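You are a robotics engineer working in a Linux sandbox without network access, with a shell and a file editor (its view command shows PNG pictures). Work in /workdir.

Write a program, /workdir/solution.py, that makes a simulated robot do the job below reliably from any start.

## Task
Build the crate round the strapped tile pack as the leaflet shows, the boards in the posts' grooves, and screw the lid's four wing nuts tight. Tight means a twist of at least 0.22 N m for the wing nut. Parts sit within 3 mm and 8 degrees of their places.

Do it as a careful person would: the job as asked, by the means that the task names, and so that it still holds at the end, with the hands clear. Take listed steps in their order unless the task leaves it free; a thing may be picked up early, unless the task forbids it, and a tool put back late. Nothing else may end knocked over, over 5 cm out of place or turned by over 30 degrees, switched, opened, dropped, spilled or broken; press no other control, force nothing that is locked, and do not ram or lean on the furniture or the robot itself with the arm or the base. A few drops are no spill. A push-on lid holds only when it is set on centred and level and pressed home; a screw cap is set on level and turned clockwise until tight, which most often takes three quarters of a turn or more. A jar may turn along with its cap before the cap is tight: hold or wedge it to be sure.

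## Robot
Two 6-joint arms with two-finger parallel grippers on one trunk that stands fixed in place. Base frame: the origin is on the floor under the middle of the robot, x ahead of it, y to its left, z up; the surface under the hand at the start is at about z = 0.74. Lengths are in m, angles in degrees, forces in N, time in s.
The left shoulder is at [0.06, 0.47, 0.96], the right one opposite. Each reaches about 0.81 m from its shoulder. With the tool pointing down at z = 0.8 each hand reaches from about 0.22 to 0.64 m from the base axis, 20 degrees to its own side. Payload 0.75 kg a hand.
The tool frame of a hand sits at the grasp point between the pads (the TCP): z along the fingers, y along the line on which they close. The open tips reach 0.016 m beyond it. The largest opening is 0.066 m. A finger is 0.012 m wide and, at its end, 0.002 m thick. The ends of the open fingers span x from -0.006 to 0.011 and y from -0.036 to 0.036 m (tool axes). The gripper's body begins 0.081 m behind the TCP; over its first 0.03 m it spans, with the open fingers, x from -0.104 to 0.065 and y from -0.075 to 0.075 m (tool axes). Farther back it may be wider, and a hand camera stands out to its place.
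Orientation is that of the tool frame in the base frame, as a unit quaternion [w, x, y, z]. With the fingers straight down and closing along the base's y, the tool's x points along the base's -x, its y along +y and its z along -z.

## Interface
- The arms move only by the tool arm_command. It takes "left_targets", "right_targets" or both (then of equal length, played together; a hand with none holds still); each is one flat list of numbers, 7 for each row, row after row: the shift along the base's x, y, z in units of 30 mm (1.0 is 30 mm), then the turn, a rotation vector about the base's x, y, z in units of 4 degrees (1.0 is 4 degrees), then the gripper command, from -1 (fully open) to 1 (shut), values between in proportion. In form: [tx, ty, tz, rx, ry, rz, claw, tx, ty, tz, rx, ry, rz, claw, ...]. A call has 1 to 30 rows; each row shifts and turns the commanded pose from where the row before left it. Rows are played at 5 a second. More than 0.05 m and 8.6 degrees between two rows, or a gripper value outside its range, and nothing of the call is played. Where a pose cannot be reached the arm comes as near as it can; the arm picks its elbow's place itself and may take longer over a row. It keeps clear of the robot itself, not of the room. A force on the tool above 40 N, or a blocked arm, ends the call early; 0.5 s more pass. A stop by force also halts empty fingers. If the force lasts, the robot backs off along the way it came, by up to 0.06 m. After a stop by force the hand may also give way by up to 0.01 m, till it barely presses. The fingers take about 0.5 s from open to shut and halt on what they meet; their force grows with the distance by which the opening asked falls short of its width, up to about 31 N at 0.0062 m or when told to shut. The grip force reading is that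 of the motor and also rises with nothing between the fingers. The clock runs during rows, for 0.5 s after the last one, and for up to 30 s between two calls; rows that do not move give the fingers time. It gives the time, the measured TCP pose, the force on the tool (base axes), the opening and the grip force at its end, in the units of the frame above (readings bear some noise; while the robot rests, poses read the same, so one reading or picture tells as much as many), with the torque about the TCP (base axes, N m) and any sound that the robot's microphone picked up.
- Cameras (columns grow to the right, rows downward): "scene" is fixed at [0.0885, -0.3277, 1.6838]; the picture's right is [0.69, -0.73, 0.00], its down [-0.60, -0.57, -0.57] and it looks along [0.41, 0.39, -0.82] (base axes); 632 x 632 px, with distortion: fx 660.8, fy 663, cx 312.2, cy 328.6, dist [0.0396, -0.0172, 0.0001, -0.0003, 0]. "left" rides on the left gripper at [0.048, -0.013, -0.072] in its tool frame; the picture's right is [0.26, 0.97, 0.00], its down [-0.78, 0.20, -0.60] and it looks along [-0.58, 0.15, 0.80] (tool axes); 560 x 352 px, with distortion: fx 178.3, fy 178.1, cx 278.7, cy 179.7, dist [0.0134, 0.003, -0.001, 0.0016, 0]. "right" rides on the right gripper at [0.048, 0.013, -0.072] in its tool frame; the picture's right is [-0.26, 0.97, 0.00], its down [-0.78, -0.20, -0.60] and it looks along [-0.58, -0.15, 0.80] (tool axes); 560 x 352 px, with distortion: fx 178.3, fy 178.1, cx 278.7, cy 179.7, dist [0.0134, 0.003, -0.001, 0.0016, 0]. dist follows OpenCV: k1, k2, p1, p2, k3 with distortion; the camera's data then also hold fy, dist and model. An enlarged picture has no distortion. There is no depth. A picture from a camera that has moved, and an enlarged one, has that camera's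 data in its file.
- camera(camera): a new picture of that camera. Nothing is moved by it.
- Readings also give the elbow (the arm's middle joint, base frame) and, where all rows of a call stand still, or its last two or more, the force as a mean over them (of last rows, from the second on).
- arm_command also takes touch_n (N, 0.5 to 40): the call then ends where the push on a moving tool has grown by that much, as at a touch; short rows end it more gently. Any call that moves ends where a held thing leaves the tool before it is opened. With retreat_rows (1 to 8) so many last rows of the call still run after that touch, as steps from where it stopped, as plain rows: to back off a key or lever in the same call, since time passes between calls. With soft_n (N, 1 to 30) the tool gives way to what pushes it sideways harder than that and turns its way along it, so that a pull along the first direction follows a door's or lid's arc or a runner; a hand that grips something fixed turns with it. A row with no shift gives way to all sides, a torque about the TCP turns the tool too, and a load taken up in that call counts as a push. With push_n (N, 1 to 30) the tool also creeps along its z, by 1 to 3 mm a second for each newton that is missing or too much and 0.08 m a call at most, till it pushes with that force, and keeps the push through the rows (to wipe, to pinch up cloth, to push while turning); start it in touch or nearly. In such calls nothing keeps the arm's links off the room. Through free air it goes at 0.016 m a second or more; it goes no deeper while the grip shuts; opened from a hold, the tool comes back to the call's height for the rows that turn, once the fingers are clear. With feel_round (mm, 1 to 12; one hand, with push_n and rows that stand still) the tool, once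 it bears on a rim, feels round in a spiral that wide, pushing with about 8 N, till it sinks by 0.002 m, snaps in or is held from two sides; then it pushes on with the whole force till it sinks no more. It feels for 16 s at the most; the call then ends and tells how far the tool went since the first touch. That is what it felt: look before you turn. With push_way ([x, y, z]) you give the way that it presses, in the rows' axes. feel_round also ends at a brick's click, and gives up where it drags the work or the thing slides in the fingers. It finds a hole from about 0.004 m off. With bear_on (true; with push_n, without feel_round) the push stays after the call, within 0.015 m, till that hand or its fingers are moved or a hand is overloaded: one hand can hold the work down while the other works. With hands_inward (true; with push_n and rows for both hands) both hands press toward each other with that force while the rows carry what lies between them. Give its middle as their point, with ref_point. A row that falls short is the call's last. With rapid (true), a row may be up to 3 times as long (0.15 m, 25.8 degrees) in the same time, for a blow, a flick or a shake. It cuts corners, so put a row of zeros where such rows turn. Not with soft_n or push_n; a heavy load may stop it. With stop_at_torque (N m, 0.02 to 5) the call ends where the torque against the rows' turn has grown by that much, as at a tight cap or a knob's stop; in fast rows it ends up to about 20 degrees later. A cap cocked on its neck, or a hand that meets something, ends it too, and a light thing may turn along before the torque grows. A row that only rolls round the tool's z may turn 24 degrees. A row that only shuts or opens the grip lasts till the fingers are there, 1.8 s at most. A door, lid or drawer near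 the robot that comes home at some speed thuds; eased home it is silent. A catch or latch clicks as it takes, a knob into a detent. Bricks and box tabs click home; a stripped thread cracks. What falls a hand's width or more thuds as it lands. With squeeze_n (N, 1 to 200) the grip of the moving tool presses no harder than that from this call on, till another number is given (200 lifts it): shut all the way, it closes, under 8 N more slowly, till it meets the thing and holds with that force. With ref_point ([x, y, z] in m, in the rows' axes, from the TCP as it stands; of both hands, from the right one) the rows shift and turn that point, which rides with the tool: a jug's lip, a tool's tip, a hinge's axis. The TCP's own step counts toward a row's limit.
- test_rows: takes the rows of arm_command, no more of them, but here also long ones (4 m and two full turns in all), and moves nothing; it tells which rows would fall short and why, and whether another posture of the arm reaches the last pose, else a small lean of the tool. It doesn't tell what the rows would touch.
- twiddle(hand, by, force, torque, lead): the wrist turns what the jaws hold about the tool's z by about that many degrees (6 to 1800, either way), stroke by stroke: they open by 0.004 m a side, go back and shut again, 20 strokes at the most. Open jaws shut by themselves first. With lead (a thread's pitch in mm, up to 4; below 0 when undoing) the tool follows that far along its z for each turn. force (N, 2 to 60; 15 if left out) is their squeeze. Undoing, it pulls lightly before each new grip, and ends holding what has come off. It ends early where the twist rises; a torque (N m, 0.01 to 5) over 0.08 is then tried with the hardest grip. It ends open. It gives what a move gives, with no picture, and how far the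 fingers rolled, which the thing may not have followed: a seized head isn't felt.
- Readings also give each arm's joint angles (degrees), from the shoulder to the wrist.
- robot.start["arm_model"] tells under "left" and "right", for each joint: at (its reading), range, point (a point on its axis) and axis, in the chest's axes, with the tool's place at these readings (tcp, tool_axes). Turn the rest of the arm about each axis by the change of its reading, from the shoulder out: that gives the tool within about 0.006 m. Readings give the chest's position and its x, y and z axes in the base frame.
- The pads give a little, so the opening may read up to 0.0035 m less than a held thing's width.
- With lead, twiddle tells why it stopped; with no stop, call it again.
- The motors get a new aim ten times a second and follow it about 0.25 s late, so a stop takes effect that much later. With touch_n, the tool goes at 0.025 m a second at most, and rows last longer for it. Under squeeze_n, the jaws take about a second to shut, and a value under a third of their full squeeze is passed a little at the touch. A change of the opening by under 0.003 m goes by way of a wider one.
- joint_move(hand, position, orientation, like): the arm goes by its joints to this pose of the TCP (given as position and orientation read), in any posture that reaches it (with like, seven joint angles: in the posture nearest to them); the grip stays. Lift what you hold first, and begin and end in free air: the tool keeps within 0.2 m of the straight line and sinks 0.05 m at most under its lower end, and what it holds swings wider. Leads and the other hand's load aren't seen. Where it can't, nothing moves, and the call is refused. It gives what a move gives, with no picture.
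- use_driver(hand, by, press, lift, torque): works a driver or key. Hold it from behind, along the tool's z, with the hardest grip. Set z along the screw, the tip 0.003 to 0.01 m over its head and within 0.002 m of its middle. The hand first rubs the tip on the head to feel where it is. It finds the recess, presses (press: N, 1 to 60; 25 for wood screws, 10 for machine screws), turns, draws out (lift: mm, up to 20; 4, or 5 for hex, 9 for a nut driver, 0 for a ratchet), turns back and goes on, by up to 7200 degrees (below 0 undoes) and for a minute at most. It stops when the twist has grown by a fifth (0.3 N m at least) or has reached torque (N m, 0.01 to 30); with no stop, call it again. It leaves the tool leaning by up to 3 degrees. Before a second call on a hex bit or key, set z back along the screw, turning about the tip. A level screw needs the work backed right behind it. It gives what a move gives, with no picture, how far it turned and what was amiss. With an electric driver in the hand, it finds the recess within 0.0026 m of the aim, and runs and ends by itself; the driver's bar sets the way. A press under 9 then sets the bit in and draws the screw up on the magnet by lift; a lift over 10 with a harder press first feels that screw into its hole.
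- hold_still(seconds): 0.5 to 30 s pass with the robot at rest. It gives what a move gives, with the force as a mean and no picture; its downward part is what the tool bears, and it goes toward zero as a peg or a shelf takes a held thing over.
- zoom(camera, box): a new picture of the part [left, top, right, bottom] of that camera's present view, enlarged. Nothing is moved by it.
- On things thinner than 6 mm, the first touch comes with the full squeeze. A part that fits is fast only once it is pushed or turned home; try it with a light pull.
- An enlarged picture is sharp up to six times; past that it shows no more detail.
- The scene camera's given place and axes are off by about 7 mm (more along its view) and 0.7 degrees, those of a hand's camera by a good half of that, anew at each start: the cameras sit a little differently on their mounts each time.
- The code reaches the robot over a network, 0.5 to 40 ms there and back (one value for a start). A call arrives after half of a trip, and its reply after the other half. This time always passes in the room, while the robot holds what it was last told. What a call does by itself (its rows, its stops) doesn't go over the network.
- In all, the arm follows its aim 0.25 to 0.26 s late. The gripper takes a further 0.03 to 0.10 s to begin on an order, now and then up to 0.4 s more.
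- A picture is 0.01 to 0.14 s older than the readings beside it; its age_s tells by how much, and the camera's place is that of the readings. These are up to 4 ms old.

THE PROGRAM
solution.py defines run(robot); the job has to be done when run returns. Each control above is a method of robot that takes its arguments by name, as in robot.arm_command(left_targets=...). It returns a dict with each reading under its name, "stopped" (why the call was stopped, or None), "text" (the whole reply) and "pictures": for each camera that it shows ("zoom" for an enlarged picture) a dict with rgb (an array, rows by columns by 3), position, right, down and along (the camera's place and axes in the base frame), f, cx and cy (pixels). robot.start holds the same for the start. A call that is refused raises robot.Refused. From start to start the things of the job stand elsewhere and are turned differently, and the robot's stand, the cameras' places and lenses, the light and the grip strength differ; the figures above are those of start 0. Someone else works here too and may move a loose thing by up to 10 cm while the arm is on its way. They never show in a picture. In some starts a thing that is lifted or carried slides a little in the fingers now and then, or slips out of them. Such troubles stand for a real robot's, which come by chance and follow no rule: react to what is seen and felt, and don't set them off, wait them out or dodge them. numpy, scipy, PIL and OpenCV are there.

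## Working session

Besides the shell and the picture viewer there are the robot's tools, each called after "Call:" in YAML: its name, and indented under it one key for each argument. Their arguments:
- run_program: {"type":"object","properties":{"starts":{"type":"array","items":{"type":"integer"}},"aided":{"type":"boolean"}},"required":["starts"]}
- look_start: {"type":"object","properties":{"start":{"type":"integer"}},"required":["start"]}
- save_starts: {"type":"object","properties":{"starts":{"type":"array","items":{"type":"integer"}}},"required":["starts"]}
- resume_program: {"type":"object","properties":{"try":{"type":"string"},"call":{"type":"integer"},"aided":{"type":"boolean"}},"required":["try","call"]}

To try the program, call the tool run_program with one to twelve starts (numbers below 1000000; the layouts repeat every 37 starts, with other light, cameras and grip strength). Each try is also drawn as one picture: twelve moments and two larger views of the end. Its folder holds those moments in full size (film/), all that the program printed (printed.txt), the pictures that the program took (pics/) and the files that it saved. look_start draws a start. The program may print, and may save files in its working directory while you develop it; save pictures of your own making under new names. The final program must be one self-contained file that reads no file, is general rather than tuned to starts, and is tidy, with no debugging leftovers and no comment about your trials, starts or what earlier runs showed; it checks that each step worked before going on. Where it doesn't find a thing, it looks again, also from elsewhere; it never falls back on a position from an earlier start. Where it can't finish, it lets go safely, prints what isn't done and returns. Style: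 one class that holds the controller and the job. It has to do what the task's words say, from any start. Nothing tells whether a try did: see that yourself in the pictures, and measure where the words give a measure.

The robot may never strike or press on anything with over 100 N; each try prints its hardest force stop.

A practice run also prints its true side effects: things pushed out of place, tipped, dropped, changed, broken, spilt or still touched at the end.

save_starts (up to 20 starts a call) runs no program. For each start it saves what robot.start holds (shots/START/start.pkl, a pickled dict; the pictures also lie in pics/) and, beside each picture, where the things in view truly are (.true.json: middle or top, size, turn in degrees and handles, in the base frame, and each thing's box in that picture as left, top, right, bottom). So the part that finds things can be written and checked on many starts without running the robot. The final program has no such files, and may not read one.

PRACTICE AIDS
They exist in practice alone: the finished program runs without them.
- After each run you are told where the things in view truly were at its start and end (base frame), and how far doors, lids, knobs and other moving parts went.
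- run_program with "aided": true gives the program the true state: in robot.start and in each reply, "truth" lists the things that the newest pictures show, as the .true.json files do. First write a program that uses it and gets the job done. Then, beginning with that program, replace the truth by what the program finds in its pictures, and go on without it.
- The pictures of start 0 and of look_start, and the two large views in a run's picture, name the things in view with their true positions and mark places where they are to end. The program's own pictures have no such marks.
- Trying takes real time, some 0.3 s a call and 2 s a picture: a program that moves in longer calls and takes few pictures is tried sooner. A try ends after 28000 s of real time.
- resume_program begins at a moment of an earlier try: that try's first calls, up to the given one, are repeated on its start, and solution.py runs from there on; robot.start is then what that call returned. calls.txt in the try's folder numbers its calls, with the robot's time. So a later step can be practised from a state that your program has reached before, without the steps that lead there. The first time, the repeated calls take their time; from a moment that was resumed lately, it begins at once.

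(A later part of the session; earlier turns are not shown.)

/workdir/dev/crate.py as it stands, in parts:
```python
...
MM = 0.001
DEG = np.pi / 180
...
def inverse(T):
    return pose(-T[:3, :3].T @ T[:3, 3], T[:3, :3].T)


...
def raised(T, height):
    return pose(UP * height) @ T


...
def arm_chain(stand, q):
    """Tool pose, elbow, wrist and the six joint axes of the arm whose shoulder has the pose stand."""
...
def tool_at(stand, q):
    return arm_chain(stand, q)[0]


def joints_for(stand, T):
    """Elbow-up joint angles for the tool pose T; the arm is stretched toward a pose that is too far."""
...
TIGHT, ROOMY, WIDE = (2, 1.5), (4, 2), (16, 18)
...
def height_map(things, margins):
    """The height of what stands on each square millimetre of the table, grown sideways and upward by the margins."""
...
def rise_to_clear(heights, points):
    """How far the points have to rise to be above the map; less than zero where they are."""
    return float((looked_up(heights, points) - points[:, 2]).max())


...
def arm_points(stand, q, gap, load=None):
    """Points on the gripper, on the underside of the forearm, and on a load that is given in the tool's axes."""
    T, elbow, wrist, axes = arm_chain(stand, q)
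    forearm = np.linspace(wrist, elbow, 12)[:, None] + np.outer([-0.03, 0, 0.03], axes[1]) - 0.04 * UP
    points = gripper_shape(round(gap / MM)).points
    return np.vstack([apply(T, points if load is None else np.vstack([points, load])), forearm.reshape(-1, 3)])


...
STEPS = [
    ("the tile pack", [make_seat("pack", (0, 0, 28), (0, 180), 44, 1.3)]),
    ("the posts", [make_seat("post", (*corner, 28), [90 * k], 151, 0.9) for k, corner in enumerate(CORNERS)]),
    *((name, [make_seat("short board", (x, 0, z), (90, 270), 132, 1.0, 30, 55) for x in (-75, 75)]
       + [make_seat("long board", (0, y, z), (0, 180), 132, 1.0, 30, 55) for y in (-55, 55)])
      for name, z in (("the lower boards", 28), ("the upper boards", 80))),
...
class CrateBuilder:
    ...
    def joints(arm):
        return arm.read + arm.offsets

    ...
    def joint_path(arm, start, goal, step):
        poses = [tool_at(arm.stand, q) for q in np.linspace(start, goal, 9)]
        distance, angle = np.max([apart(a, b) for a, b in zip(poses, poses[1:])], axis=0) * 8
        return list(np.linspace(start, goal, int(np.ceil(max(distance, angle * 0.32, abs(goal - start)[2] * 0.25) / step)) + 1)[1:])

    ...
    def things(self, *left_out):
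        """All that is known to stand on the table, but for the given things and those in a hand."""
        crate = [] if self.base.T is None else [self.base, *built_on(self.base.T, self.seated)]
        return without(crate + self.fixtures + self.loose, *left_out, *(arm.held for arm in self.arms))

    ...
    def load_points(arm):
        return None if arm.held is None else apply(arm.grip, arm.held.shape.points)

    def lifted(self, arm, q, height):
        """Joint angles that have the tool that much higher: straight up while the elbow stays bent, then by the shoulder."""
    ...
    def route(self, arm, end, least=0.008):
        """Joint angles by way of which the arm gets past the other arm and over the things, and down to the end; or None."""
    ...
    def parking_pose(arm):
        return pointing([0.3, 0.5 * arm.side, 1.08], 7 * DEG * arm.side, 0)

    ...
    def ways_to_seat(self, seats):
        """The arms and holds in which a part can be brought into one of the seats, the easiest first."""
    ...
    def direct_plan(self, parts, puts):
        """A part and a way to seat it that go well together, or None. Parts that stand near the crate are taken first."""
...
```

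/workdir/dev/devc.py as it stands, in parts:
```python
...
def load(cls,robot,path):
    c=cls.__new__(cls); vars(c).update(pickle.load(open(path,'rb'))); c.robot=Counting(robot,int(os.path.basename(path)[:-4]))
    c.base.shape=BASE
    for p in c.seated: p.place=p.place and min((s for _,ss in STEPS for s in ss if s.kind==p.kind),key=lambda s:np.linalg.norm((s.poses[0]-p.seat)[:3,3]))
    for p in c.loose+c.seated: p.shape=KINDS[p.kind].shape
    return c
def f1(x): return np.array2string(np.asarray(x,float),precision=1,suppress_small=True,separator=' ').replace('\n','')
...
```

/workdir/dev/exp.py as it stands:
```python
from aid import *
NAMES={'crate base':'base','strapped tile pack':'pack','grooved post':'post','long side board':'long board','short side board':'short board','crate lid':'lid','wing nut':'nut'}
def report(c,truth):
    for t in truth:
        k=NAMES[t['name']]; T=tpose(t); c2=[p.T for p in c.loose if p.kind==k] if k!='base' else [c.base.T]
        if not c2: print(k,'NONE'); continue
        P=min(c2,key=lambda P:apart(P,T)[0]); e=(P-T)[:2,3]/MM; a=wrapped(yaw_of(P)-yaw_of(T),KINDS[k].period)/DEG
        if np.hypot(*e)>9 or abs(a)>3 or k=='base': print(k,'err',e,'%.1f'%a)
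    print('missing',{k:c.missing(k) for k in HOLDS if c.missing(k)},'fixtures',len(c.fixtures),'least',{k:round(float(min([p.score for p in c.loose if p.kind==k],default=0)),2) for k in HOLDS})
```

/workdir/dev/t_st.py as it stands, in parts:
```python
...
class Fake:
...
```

```bash
cd /workdir/dev; cat > t_5.py <<'E'
from devc import *
from t_st import Fake
c=load(Dev,Fake(),'../runs/047_start5/ck/195.pkl')
seats=STEPS[0][1]; parts=[p for p in c.loose if p.kind=='pack']; puts=c.ways_to_seat(seats); plan=c.direct_plan(parts,puts)
arm=plan.take.arm; hold=plan.take.hold; print(hold.tilt,hold.square is not None,plan.take.cost,plan.put.cost)
T=raised(plan.part.T@hold.G,0.03); arm.read=joints_for(arm.stand,T)-arm.offsets; arm.held=plan.part; arm.hold=hold; arm.grip=inverse(hold.G); arm.gap=0.024
def amp(q):
    T,el,wr,ax=arm_chain(arm.stand,q); lev=T[:3,3]-np.array([arm.stand[:3,3]]*2+[el]+[wr]*3)
    J=np.vstack([np.cross(ax,lev).T,ax.T]); return np.linalg.norm(np.linalg.inv(J.T)[:3],axis=0)
print(f1(c.joints(arm)/DEG),f1(amp(c.joints(arm))))
start=c.joints(arm)
h=rise_to_clear(height_map(c.things(),WIDE),arm_points(arm.stand,start,arm.gap,c.load_points(arm))); print('rise',h)
q=c.lifted(arm,start,h+0.004); arm.read=q-arm.offsets; print(f1(q/DEG))
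put=plan.put; goal=raised(c.base.T@put.S@inverse(arm.grip),put.seat.mouth-put.S[2,3]+put.seat.hover)
arm.other.read=joints_for(arm.other.stand,c.parking_pose(arm.other))
corners=c.route(arm,joints_for(arm.stand,goal))
legs=[c.joint_path(arm,a,b,0.01) for a,b in zip(corners,corners[1:])]
for k,q in enumerate([q for leg in legs if leg for q in leg+leg[-1:]][:40]): print(k+1,f1(q/DEG),f1(tool_at(arm.stand,q)[:3,3]/MM),f1(amp(q)))
E
python3 t_5.py
```

```text
30 False 2.9551755098564914 1.6104234969187896
[-13.8  43.   68.5  21.7  44.7 -43.3] [1.9 3.9 6.9 1.8 3.7 3.1]
rise -0.011999983787536639
[-13.8  43.6  68.9  22.1  43.7 -43.9]
1 [-13.8  43.1  67.9  21.8  45.  -43.4] [668.9 379.2 861.7] [1.9 3.9 7.  1.8 3.8 3.1]
2 [-13.8  42.6  66.9  21.5  46.2 -42.8] [670.5 379.3 871.5] [1.9 4.  7.1 1.7 3.8 3.1]
3 [-13.8  42.1  65.9  21.2  47.5 -42.3] [671.8 379.3 881.3] [1.9 4.  7.2 1.7 3.9 3. ]
4 [-13.8  41.6  64.9  20.9  48.8 -41.8] [673.  379.4 891.2] [1.9 4.1 7.3 1.6 3.9 3. ]
5 [-13.8  41.1  63.9  20.6  50.  -41.3] [673.9 379.4 901.1] [1.9 4.1 7.4 1.5 4.  2.9]
6 [-13.8  40.6  62.9  20.3  51.3 -40.7] [674.6 379.5 911. ] [1.9 4.2 7.6 1.5 4.  2.9]
7 [-13.8  40.1  61.9  19.9  52.5 -40.2] [675.1 379.5 920.9] [1.9 4.2 7.7 1.5 4.1 2.9]
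8 [-13.8  39.7  60.9  19.6  53.8 -39.7] [675.4 379.5 930.9] [1.9 4.3 7.9 1.4 4.2 2.8]
9 [-13.8  39.2  60.   19.3  55.1 -39.2] [675.4 379.6 940.8] [1.9 4.4 8.  1.4 4.2 2.8]
10 [-13.8  38.7  59.   19.   56.3 -38.6] [675.2 379.6 950.8] [1.9 4.4 8.2 1.3 4.3 2.8]
11 [-13.8  38.2  58.   18.7  57.6 -38.1] [674.8 379.6 960.7] [1.9 4.5 8.3 1.3 4.4 2.7]
12 [-13.8  37.7  57.   18.4  58.9 -37.6] [674.2 379.7 970.7] [1.9 4.6 8.5 1.3 4.5 2.7]
13 [-13.8  37.2  56.   18.1  60.1 -37.1] [673.4 379.7 980.6] [1.9 4.6 8.7 1.3 4.5 2.7]
14 [-13.8  36.7  55.   17.8  61.4 -36.5] [672.4 379.7 990.5] [1.9 4.7 8.9 1.2 4.6 2.7]
15 [-13.8  36.2  54.   17.5  62.6 -36. ] [ 671.1  379.8 1000.4] [1.9 4.8 9.1 1.2 4.7 2.6]
16 [-13.8  35.7  53.   17.2  63.9 -35.5] [ 669.6  379.8 1010.3] [1.9 4.9 9.3 1.2 4.8 2.6]
17 [-13.8  35.2  52.   16.9  65.2 -35. ] [ 667.9  379.9 1020.2] [1.9 5.  9.5 1.2 4.9 2.6]
18 [-13.8  34.7  51.   16.6  66.4 -34.4] [ 666.   379.9 1030. ] [1.9 5.1 9.7 1.1 5.  2.6]
19 [-13.8  34.2  50.1  16.3  67.7 -33.9] [ 663.9  380.  1039.7] [1.9 5.2 9.9 1.1 5.1 2.6]
20 [-13.8  34.2  50.1  16.3  67.7 -33.9] [ 663.9  380.  1039.7] [1.9 5.2 9.9 1.1 5.1 2.6]
21 [-14.4  34.   50.3  15.7  67.7 -32.7] [ 661.7  371.9 1039.2] [1.9 5.2 9.9 1.1 5.1 2.5]
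22 [-15.   33.9  50.6  15.1  67.7 -31.5] [ 659.3  363.9 1038.8] [1.9 5.2 9.8 1.1 5.1 2.5]
23 [-15.6  33.7  50.8  14.6  67.6 -30.2] [ 656.9  355.9 1038.3] [1.9 5.1 9.7 1.1 5.1 2.5]
24 [-16.3  33.5  51.1  14.   67.6 -29. ] [ 654.3  347.9 1037.9] [1.9 5.1 9.7 1.1 5.1 2.4]
25 [-16.9  33.4  51.3  13.4  67.6 -27.8] [ 651.7  340.  1037.4] [1.9 5.1 9.6 1.1 5.1 2.4]
26 [-17.5  33.2  51.6  12.8  67.6 -26.6] [ 648.9  332.1 1037. ] [1.9 5.  9.6 1.1 5.  2.4]
27 [-18.1  33.   51.9  12.2  67.6 -25.3] [ 646.   324.3 1036.6] [2.  5.  9.5 1.1 5.  2.4]
28 [-18.7  32.9  52.1  11.6  67.6 -24.1] [ 643.   316.5 1036.3] [2.  5.  9.5 1.  5.  2.3]
29 [-19.3  32.7  52.4  11.1  67.6 -22.9] [ 639.9  308.8 1035.9] [2.  5.  9.4 1.  5.  2.3]
30 [-19.9  32.5  52.6  10.5  67.5 -21.7] [ 636.7  301.1 1035.5] [2.  4.9 9.3 1.  5.  2.3]
31 [-20.6  32.4  52.9   9.9  67.5 -20.4] [ 633.4  293.4 1035.2] [2.  4.9 9.3 1.  5.  2.3]
32 [-21.2  32.2  53.1   9.3  67.5 -19.2] [ 630.   285.8 1034.9] [2.  4.9 9.2 1.  4.9 2.3]
33 [-21.8  32.1  53.4   8.7  67.5 -18. ] [ 626.5  278.3 1034.6] [2.  4.9 9.2 1.  4.9 2.2]
34 [-22.4  31.9  53.7   8.2  67.5 -16.7] [ 622.9  270.8 1034.3] [2.  4.8 9.1 1.  4.9 2.2]
35 [-23.   31.7  53.9   7.6  67.5 -15.5] [ 619.1  263.4 1034.1] [2.  4.8 9.1 1.  4.9 2.2]
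36 [-23.6  31.6  54.2   7.   67.5 -14.3] [ 615.3  256.  1033.8] [2.  4.8 9.  1.  4.9 2.2]
37 [-24.3  31.4  54.4   6.4  67.5 -13.1] [ 611.4  248.7 1033.6] [2.  4.8 9.  1.  4.8 2.2]
38 [-24.9  31.2  54.7   5.8  67.4 -11.8] [ 607.4  241.4 1033.4] [2.  4.8 8.9 1.  4.8 2.2]
39 [-25.5  31.1  55.    5.2  67.4 -10.6] [ 603.3  234.2 1033.2] [2.  4.7 8.9 1.  4.8 2.2]
40 [-26.1  30.9  55.2   4.7  67.4  -9.4] [ 599.1  227.1 1033. ] [2.  4.7 8.8 1.  4.8 2.2]
```

```bash
cd /workdir/runs; sed -n '/^1031 1467s PLAN/,$p' 047_start8/log.txt | grep -v " over " | sed 's/the force on the tool passed.*//' | cut -c1-170 | head -50; echo; grep -n "TROUBLE" 047_start10/log.txt | cut -c1-150; cat /tmp/n10.txt | cut -c1-170 | tail -42
```

```text
1031 1467s PLAN nut left tilt 0 [ 75. -55. 140.] from [284.3  51.7] short 0 cost 0.5
1034 1477s refit nut [-0.9  0.2  0.5][ 0.1 -0.1 -0.3] 0.53/0.49/142
1036 1479s refit nut [ 0.1 -0.2  0.1][ 0.2 -0.1 -0. ] 0.51/0.45/140
1037 1481s grasp [0.  0.  0.2]
1038 1482s shut 36.8
1040 1484s grip left [-0.1  0.5  0.3][ 0.8 -0.   0.1] 0.49/0.38/115
1043 1493s grip left [-0.1 -0.2 -2.2][-0.  -0.   0.1] 0.58/0.47/115
1046 1493s measure [-0.9  0.6  0.6][0. 0. 0.] 0.50/94 | [-0.2  0.6 -1.2][-0.1 -0.   0.1] 0.54/438 | [ 0.  -0.  -0.1][ 0. -0. -0.] 0.64/831 cam [0. 0. 0.][0. 0. 0.]
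1046 1493s align [[-0.4  0.6 12.8]]
1048 1496s grip left [-0.1 -0.7  1.2][-0.4 -0.   0. ] 0.57/0.52/115
1051 1496s measure [-1.   0.5 -0.1][-0. -0.  0.] 0.35/66 | [-0.1  0.2 -0.4][-0.1 -0.   0. ] 0.52/458 | [0.1 0.  0.1][ 0.1  0.2 -0.1] 0.64/824 cam [0. 0. 0.][0. 0. 0.]
1051 1496s align [[-0.2  0.1  6.2]]
1053 1498s grip left [-0.2  2.8  0.6][11.7  0.   0. ] 0.58/0.39/116
1056 1498s measure [-0.3  0.7  0. ][0. 0. 0.] 0.33/8 | [-0.2 -0.  -0.1][-0.2 -0.   0. ] 0.55/460 | [0.1 0.  0. ][0.1 0.1 0. ] 0.63/813 cam [0. 0. 0.][0. 0. 0.]
1056 1498s align [[-0.2 -0.8 -0.1]]
1061 1504s grip left [-0.2  0.   0.4][ 0.7 -0.   0.1] 0.59/0.34/116
1064 1504s measure [-0.7  0.7 -0.1][-0. -0. -0.] 0.36/50 | [-0.2 -0.1 -0.3][-1.1 -0.   0. ] 0.53/460 | [ 0.1 -0.   0.1][0.1 0.  0. ] 0.64/863 cam [0. 0. 0.][0. 0. 0.]
1064 1504s align [[0.6 0.4 5.2]]
1067 1514s grip left [-0.1  0.2  0.4][ 1.4 -0.   0. ] 0.55/0.35/116
1070 1514s measure [-0.2  0.6  0. ][0. 0. 0.] 0.21/8 | [-0.2  0.  -0.4][-0.5  0.   0. ] 0.51/460 | [0.1 0.  0.1][0.1 0.1 0. ] 0.64/841 cam [0. 0. 0.][0. 0. 0.]
1070 1514s align [[-0.4  0.6 -2.6]]
1072 1520s grip left [ 0.2 -0.4 -1.3][-0.2 -0.   0. ] 0.19/0.07/116
1075 1520s measure [-0.2  0.5  0. ][0. 0. 0.] 0.44/4 | [ 0.1 -0.  -2. ][ 1.4 -0.   0. ] 0.20/248 | [-0.3 -0.1  0. ][ 0.1  0.1 -0.2] 0.59/964 cam [0. 0. 0.][0. 0. 0.]
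1075 1520s align [[-3.7 -2.3 -4.8]]
1076 1525s TROUBLE the nut has not taken the thread ['<lambda>', 'fill_seat', 'start_nut']
1079 1530s stopped stopped in row 8 (left hand): 
1082 1539s stopped stopped in row 7 (left hand): 
1084 1541s stopped stopped in row 5 (left hand): 
1084 1541s TROUBLE the left arm was stopped on its way ['empty_hands', 'set_down', 'travel']
1086 1543s stopped stopped in row 4 (left hand): 
1088 1546s stopped stopped in row 6 (left hand): 
1090 1548s stopped stopped in row 6 (left hand): 
1090 1548s TROUBLE the left arm was stopped on its way ['empty_hands', 'set_down', 'travel']
1092 1551s stopped stopped in row 5 (left hand): 
1094 1553s stopped stopped in row 6 (left hand): 
1096 1556s stopped stopped in row 6 (left hand): 
1096 1556s TROUBLE the left arm was stopped on its way ['empty_hands', 'set_down', 'travel']
1098 1558s stopped stopped in row 5 (left hand): 
1100 1560s stopped stopped in row 6 (left hand): 
1102 1563s stopped stopped in row 7 (left hand): 
1102 1563s TROUBLE the left arm was stopped on its way ['empty_hands', 'set_down', 'travel']
1104 1565s stopped stopped in row 5 (left hand): 
1106 1568s stopped stopped in row 6 (left hand): 
1108 1570s stopped stopped in row 7 (left hand): 
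1108 1570s TROUBLE the left arm was stopped on its way ['empty_hands', 'set_down', 'travel']
1110 1573s stopped stopped in row 5 (left hand): 
1112 1575s stopped stopped in row 6 (left hand): 
1114 1578s stopped stopped in row 7 (left hand): 
1114 1578s TROUBLE the left arm was stopped on its way ['empty_hands', 'set_down', 'travel']
1116 1580s stopped stopped in row 5 (left hand): 

669:1212 1721s TROUBLE the nut has not taken the thread ['<lambda>', 'fill_seat', 'start_nut']
671:1218 1742s TROUBLE the nut has slipped out of the fingers ['empty_hands', 'set_down', 'check_grip', 'load', 'lose']
707:1370 1926s TROUBLE not all parts are to be seen: nut ['search', 'survey']
743:1520 2101s TROUBLE not all parts are to be seen: nut ['search', 'survey']
775:1666 2262s TROUBLE not all parts are to be seen: nut ['search', 'survey']
893 1195s seated [-0.4 -0.7  0.7][ 0.  -0.1 -0.4] 0.66
934 1252s hold left [-2.3 -3.1  1.6][ 0.9 -1.1 -0.5] dz 1.3 F [-0.6, 3.8, 14.0] cost 4.1 [ 45.  62. 140.] tilt 62
10 strokes; last: 986 1360s stroke [-2.  -1.5 18.2] q5 145 twist 0.05 gap 21.8 Fo [0.4, -0.8, 13.9] 
992 1384s stopped (right hand): the torque grew by the amount asked
993 1385s stroke [-1.3 -2.7 19.6] q5 117 twist -0.00 gap 21.7 Fo [-0.7, 2.9, 5.0] (right hand): the torque grew by the amoun
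995 1387s stroke [-1.1 -2.6 19.6] q5 118 twist 0.20 gap 21.7 Fo [0.0, 2.7, 4.7] 
996 1388s stroke [-1.2 -2.6 19.6] q5 119 twist 0.34 gap 22.0 Fo [-0.4, 3.0, 4.3] 
997 1389s stroke [-1.1 -2.6 19.6] q5 121 twist 0.38 gap 22.1 Fo [0.1, 2.4, 5.1] 
997 1389s tight 0.3803923324227599 0.06005529021825605
1010 1404s seated [-0.   0.   0.3][ 0.4  0.  49.2] 0.38
1051 1461s hold left [-2.   3.6  0.2][-1.2 -1.3  0.7] dz 1.7 F [-1.4, 0.2, 15.2] cost 3.5 [ 82. -22. 140.] tilt 62
10 strokes; last: 1102 1570s stroke [-2.6 -1.1 19.1] q5 144 twist 0.16 gap 21.4 Fo [0.6, 0.2, 14.4] 
1107 1586s stopped (right hand): the torque grew by the amount asked
1108 1587s stroke [ 0.2 -0.2 20.9] q5 34 twist -0.00 gap 22.2 Fo [5.6, -2.4, 3.1] (right hand): the torque grew by the amoun
1110 1589s stroke [ 0.2 -0.2 21. ] q5 35 twist 0.26 gap 22.1 Fo [4.7, -2.0, 5.0] 
1111 1590s stroke [ 0.2 -0.3 21. ] q5 36 twist 0.22 gap 22.1 Fo [5.2, -0.9, 4.4] 
1112 1591s stroke [ 0.1 -0.4 21. ] q5 38 twist 0.26 gap 22.1 Fo [3.5, -0.7, 4.5] 
1113 1592s stroke [ 0.1 -0.4 21. ] q5 40 twist 0.25 gap 22.1 Fo [3.5, -0.7, 4.5] 
1114 1593s stroke [ 0.1 -0.5 21. ] q5 42 twist 0.31 gap 22.1 Fo [3.1, -1.3, 4.8] 
1115 1594s stroke [ 0.1 -0.5 21. ] q5 44 twist 0.26 gap 22.2 Fo [2.7, -1.1, 3.9] 
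1116 1594s stroke [-0.  -0.7 21.1] q5 45 twist 0.28 gap 22.4 Fo [2.6, -1.7, 3.5] 
1117 1595s stroke [-0.1 -1.  21.1] q5 47 twist 0.30 gap 22.4 Fo [2.6, 0.5, 2.5] 
1118 1596s stroke [-0.1 -1.  21.1] q5 49 twist 0.29 gap 22.4 Fo [2.4, -1.1, 5.1] 
1119 1597s stroke [-0.1 -1.1 21.1] q5 51 twist 0.30 gap 22.4 Fo [2.4, -0.9, 3.5] 
1120 1598s stroke [-0.2 -1.1 21.1] q5 52 twist 0.33 gap 22.4 Fo [1.5, 0.2, 5.2] 
1121 1599s stroke [-0.2 -1.1 21.1] q5 54 twist 0.28 gap 22.4 Fo [1.8, -0.5, 3.8] 
1122 1600s stroke [-0.2 -1.2 21.2] q5 56 twist 0.31 gap 22.7 Fo [2.2, -0.6, 3.8] 
1123 1601s stroke [-0.3 -1.3 21.2] q5 58 twist 0.31 gap 22.7 Fo [1.9, -0.5, 3.5] 
1124 1602s stroke [-0.4 -1.3 21.2] q5 59 twist 0.29 gap 22.8 Fo [1.4, -0.5, 4.9] 
1125 1603s stroke [-0.4 -1.5 21.2] q5 61 twist 0.31 gap 22.8 Fo [1.9, -0.2, 3.7] 
1125 1603s tight plateau 0.09015038801564187
1137 1614s seated [0.1 0.1 0.5][ 0.4 -0.1 96.5] 0.35
1212 1721s TROUBLE the nut has not taken the thread ['<lambda>', 'fill_seat', 'start_nut']
1215 1730s stopped (left hand): the held thing left the tool
1218 1742s TROUBLE the nut has slipped out of the fingers ['empty_hands', 'set_down', 'check_grip', 'load', 'lose']
1370 1926s TROUBLE not all parts are to be seen: nut ['search', 'survey']
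1520 2101s TROUBLE not all parts are to be seen: nut ['search', 'survey']
1666 2262s TROUBLE not all parts are to be seen: nut ['search', 'survey']
```

```bash
cd /workdir/src; wc -l *; cat e_control.py
```

```text
   176 a_geometry.py
   166 b_shapes.py
     1 build.sh
   331 c_vision.py
   205 d_room.py
   272 e_control.py
   201 f_look.py
   363 g_handle.py
   276 h_job.py
  1991 total


# ---------------------------------------------------------------- the controller and the job

class CrateBuilder:
    """Controls the two arms and builds the crate. Poses are true ones in the base frame, unless named as read.

    A step that goes wrong raises RuntimeError; the job then looks again and takes the step anew.
    """

    def __init__(self, robot):
        self.robot = robot
        self.arms = []
        for hand in HANDS:
            read = reading_pose(robot.start, hand)
            mount = inverse(read) @ picture_pose(robot.start["pictures"][hand])
            self.arms.append(Record(hand=hand, side=np.sign(SHOULDER[hand][1]), stand=pose(SHOULDER[hand]),
                                    offsets=np.zeros(6), stated_mount=mount, mount=mount, aim=read, aim_known=False,
                                    trim=np.zeros(6), claw=-1.0, pressing=False, held=None, grip=None, hold=None))
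        self.arms[0].other, self.arms[1].other = self.arms[::-1]
        self.lenses = robot.start["pictures"]
        self.sightings = []
        self.base = Record(kind="base", shape=BASE, T=None)
        self.front = None
        self.lost = None
        self.slack = None
        self.seated = []
        self.loose = []
        self.fixtures = [Record(shape=PLATE, T=pose())]
        self.note(robot.start)

    # ------------------------------------------------------------ readings and plain motion

    def note(self, reply):
        """Takes in the readings of a reply."""
        for arm in self.arms:
            arm.read = reading_joints(reply, arm.hand)
            arm.gap = reply[arm.hand + "_finger_gap"]
            arm.twist = -self.tool(arm)[:3, 2] @ reply[arm.hand + "_ft_torque"]
        return reply

    @staticmethod
    def joints(arm):
        return arm.read + arm.offsets

    def tool(self, arm):
        return tool_at(arm.stand, self.joints(arm))

    def send(self, moves, turn_limit=8.4 * DEG, **options):
        """Plays lists of aims, in read poses, for one or both arms, and returns why the robot stopped, if it did.

        At a stop the robot drops the aims of both arms, so a hand that holds the crate down is made to press anew.
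        """
        arms = [arm for arm, _ in moves]
        last, steps = [arm.aim for arm in arms], []
        for arm in arms:
            arm.pressing = False
        for k in range(max(len(aims) for _, aims in moves)):
            goals = [aims[min(k, len(aims) - 1)] for _, aims in moves]
            distance, angle = np.max([apart(a, b) for a, b in zip(last, goals)], axis=0)
            parts = int(max(distance / 0.049, angle / turn_limit)) + 1
            steps += [[between(a, b, (i + 1) / parts) for a, b in zip(last, goals)] for i in range(parts)]
            last = goals
        for first in range(0, len(steps), 30):
            targets = {arm.hand + "_targets": [] for arm in arms}
            for step in steps[first:first + 30]:
                for arm, T in zip(arms, step):
                    turn = rotation_vector(T[:3, :3] @ arm.aim[:3, :3].T)
                    targets[arm.hand + "_targets"] += np.r_[(T - arm.aim)[:3, 3] / 0.03, turn / (4 * DEG), arm.claw].tolist()
                    arm.aim = T
            stopped = self.note(self.robot.arm_command(**targets, **options))["stopped"]
            if stopped:
                self.trace("stopped", stopped)
                for arm in self.arms:
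                    arm.aim, arm.aim_known = self.aim_for(arm, self.joints(arm), 0), False
                if arms[0].other.pressing:
                    self.press_down(arms[0].other, 0.006)
                return stopped
        return None

    @staticmethod
    def aim_for(arm, q, ways):
        """The aim that brings the joints to q when each comes there the given way."""
        sag, play = sag_and_play(q)
        return tool_at(pose(SHOULDER[arm.hand]), q - arm.offsets + arm.trim + sag + ways * play)

    def renew_aim(self, arm):
        """Sets the robot's aim outright, in free air, so that it is known again. Where that is refused, the estimate stays."""
        aim = self.aim_for(arm, self.joints(arm), 0)
        turn = rotation_vector(aim[:3, :3])
        half = np.linalg.norm(turn) / 2
        with contextlib.suppress(self.robot.Refused):
            self.note(self.robot.joint_move(hand=arm.hand, position=aim[:3, 3].tolist(),
                                            orientation=np.r_[np.cos(half), unit(turn) * np.sin(half)].tolist(),
                                            like=np.insert(arm.read * JOINT_SIGNS[arm.hand] / DEG, 2, 0).tolist()))
            arm.aim, arm.aim_known = aim, True

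    def follow(self, *paths, learn=0.5, **options):
        """Moves arms along paths of joint angles, with the aim led ahead against friction."""
        moves = []
        for arm, path in paths:
            path = np.vstack([self.joints(arm), path])
            steps = np.diff(path, axis=0)
            ways = np.sign(steps) * (np.abs(steps).sum(0) > 0.05 * DEG)
            for k in range(1, len(ways)):
                ways[k] = np.where(ways[k] == 0, ways[k - 1], ways[k])
            moves.append((arm, [self.aim_for(arm, q, way) for q, way in zip(path, np.vstack([ways[:1], ways]))]))
        stopped = self.send(moves, **options)
        for arm, path in paths:
            if not stopped and arm.aim_known:
                arm.trim += learn * np.clip(path[-1] - self.joints(arm), -2 * DEG, 2 * DEG)
        return stopped

    def straight_path(self, arm, goal, step=0.025, start=None):
        start = self.tool(arm) if start is None else start
        distance, angle = apart(start, goal)
        count = int(np.ceil(max(distance / step, angle / (6.5 * DEG), 1e-3)))
        return [joints_for(arm.stand, between(start, goal, (k + 1) / count)) for k in range(count)]

    @staticmethod
    def joint_path(arm, start, goal, step):
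        poses = [tool_at(arm.stand, q) for q in np.linspace(start, goal, 9)]
        distance, angle = np.max([apart(a, b) for a, b in zip(poses, poses[1:])], axis=0) * 8
        return list(np.linspace(start, goal, int(np.ceil(max(distance, angle * 0.32, abs(goal - start)[2] * 0.25) / step)) + 1)[1:])

    def slide(self, arm, goal, step=0.004, learn=0.0):
        """Moves the tool straight to a near goal; returns how far above it the tool has stayed."""
        self.follow((arm, self.straight_path(arm, goal, step)), learn=learn)
        return (self.tool(arm) - goal)[2, 3]

    def come_over(self, arm, goal, points=((0, 0, 0),), tolerance=0.6 * MM, tries=10):
        """Comes down on the goal in free air, again and again, until the tool's points are on their plumb lines.

        Each time every joint first backs off through its play, so that it answers to a small correction.
        """
        distance, angle = apart(self.tool(arm), goal)
        if distance > 0.015 or angle > 2 * DEG:
            self.slide(arm, raised(goal, 0.009), 0.012, 0.8)
        trim, misses = arm.trim.copy(), 0
        for attempt in range(tries):
            stop = raised(goal, 0.003 * (attempt == 0 and distance > 0.008))
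            q = joints_for(arm.stand, stop)
            way = q - joints_for(arm.stand, raised(stop, 0.005))
            ways = np.where(np.abs(way) > 0.02 * DEG, np.sign(way), 1)
            way = ways * np.maximum(np.abs(way), 0.12 * DEG)
            cycle = ((1, -1), (1.6, -1.1), (1.6, -1.1), (1.6, 0.8), (0.8, 1), (0, 1))
            stopped = self.send([(arm, [self.aim_for(arm, q - back * way, lead * ways) for back, lead in cycle])])
            errors, allowed = apply(goal, points) - apply(self.tool(arm), points), tolerance * (1 + attempt / tries)
            misses += bool(stopped) or np.abs(errors).max() > 0.012
            if misses > 3:
                arm.trim = trim
                raise RuntimeError("the %s arm has met something" % arm.hand)
            if stopped:
                self.renew_aim(arm)
                continue
            arm.trim += np.clip(q - self.joints(arm), -2 * DEG, 2 * DEG) * max(0.35, 1 / (1 + attempt))
            self.trace("over", errors, pose_change(inverse(goal) @ self.tool(arm))[3:])
            if np.hypot(*errors.T[:2]).max() < allowed and np.abs(errors[:, 2]).max() < 1.5 * MM + allowed:
                return

    def press_down(self, arm, depth):
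        """Lowers the aim of a hand that rests on something."""
        self.send([(arm, [raised(arm.aim, -depth * share) for share in (0.5, 1)])])
        arm.pressing = True

    def set_gap(self, arm, gap, **options):
        arm.claw = claw_for(gap)
        self.send([(arm, [arm.aim])], **options)

    def roll(self, arm, angle, step=8 * DEG, **options):
        """Turns the tool about its own axis; returns why the robot stopped, if it did."""
        step = step if arm.aim_known else min(step, 8 * DEG)
        angles = np.linspace(0, angle, int(abs(angle) / step) + 2)[1:]
        return self.send([(arm, [arm.aim @ pose(R=turn_z(a)) for a in angles])], 23 * DEG, **options)

    # ------------------------------------------------------------ moving among the things on the table

    def things(self, *left_out):
        """All that is known to stand on the table, but for the given things and those in a hand."""
        crate = [] if self.base.T is None else [self.base, *built_on(self.base.T, self.seated)]
        return without(crate + self.fixtures + self.loose, *left_out, *(arm.held for arm in self.arms))

    @staticmethod
    def reach(arm, T):
        q = joints_for(arm.stand, T)
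        return q if within_reach(q) else None

    @staticmethod
    def load_points(arm):
        return None if arm.held is None else apply(arm.grip, arm.held.shape.points)

    def lifted(self, arm, q, height):
        """Joint angles that have the tool that much higher: straight up while the elbow stays bent, then by the shoulder."""
        T = tool_at(arm.stand, q)
        for straight in np.linspace(height, 0, 7):
            higher = self.reach(arm, raised(T, straight)) if straight else q.copy()
            if higher is not None and (higher[2] > BENT or not straight):
                higher[1] -= (height - straight) / max(np.hypot(*(T - arm.stand)[:2, 3]), 0.2)
                return higher

    def rise(self, arm):
        """Goes straight up until the hand and its load are well above all that stands near, or the other arm is in the way."""
        start = self.joints(arm)
        height = rise_to_clear(height_map(self.things(), WIDE), arm_points(arm.stand, start, arm.gap, self.load_points(arm)))
        if height > 0:
            path = (self.lifted(arm, start, h) for h in np.linspace(0, height + 0.004, int(height / 0.012) + 3)[1:])
            path = list(itertools.takewhile(lambda q: self.keeps_apart(arm, q), path))
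            if path:
                self.follow((arm, path), learn=0)

    def keeps_apart(self, arm, q, least=0.008):
        """Whether the arm with these joint angles has that much room from the other one, or else hardly less than now."""
        others = arm_balls(arm.other.stand, self.joints(arm.other))
        now, then = (room_between(arm_balls(arm.stand, angles), others) for angles in (self.joints(arm), q))
        return then > min(least, now - 0.005)

    def route(self, arm, end, least=0.008):
        """Joint angles by way of which the arm gets past the other arm and over the things, and down to the end; or None."""
        start, load, heights = self.joints(arm), self.load_points(arm), height_map(self.things(), WIDE)
        ends = [(q, arm_points(arm.stand, q, arm.gap, load)) for q in (start, end)]
        near = apart(tool_at(arm.stand, start), tool_at(arm.stand, end))[0] < 0.06
        for level in [0] * int(near) + list(np.arange(0.86, 1.1, 0.03)):
            rises = [max(0, level - points[:, 2].min(), rise_to_clear(heights, points)) for _, points in ends]
            high = [self.lifted(arm, q, rise) for (q, _), rise in zip(ends, rises)]
            corners = [start, *high, *(self.lifted(arm, end, h) for h in np.arange(rises[1] - 0.04, 0.01, -0.04)), end]
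            legs = [self.joint_path(arm, a, b, 0.014) for a, b in zip(corners, corners[1:])]
            if (all(rise_to_clear(heights, arm_points(arm.stand, q, arm.gap, load)) < (-0.02 if level else 0.004) for q in legs[1])
                    and all(self.keeps_apart(arm, q, least) for leg in legs for q in leg)):
                return corners
        return None

    def travel(self, arm, goal, other_yields=True):
        """Takes the tool to a goal in free air. The joints' friction can set off the force stop; it then goes on more slowly."""
        column = swept_balls(arm, [raised(goal, height) for height in (-0.06, 0, 0.06)])
        if other_yields and room_between(column, arm_balls(arm.other.stand, self.joints(arm.other))) < 0.025:
            self.send_away(arm.other)
        for step in (0.018, 0.014, 0.01, 0.01, 0.01) if burdened(arm) else (0.028 if arm.held else 0.04, 0.018, 0.012):
            self.rise(arm)
            if not arm.aim_known:
                self.renew_aim(arm)
            end = joints_for(arm.stand, goal)
            corners = self.route(arm, end)
            if corners is None and other_yields:
                self.send_away(arm.other)
            for least in (0.008, 0, -0.006, -0.012):
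                corners = corners or self.route(arm, end, least)
            if corners is None:
                raise RuntimeError("no free way for the %s arm" % arm.hand)
            legs = [self.joint_path(arm, a, b, step) for a, b in zip(corners, corners[1:])]
            path = [q for leg in legs if leg for q in leg + leg[-1:]]
            if not path or not self.follow((arm, path)):
                return
        raise RuntimeError("the %s arm was stopped on its way" % arm.hand)

    @staticmethod
    def parking_pose(arm):
        return pointing([0.3, 0.5 * arm.side, 1.08], 7 * DEG * arm.side, 0)

    def parked(self, arm):
        return apart(self.tool(arm), self.parking_pose(arm))[0] < 0.05

    def park(self, arm, **options):
        if not self.parked(arm):
            self.travel(arm, self.parking_pose(arm), **options)

    def send_away(self, arm):
        """Parks an arm that is in the other one's way, if need be after the other one."""
        try:
            self.park(arm, other_yields=False)
        except RuntimeError:
            self.park(arm.other, other_yields=False)
            self.park(arm, other_yields=False)
```

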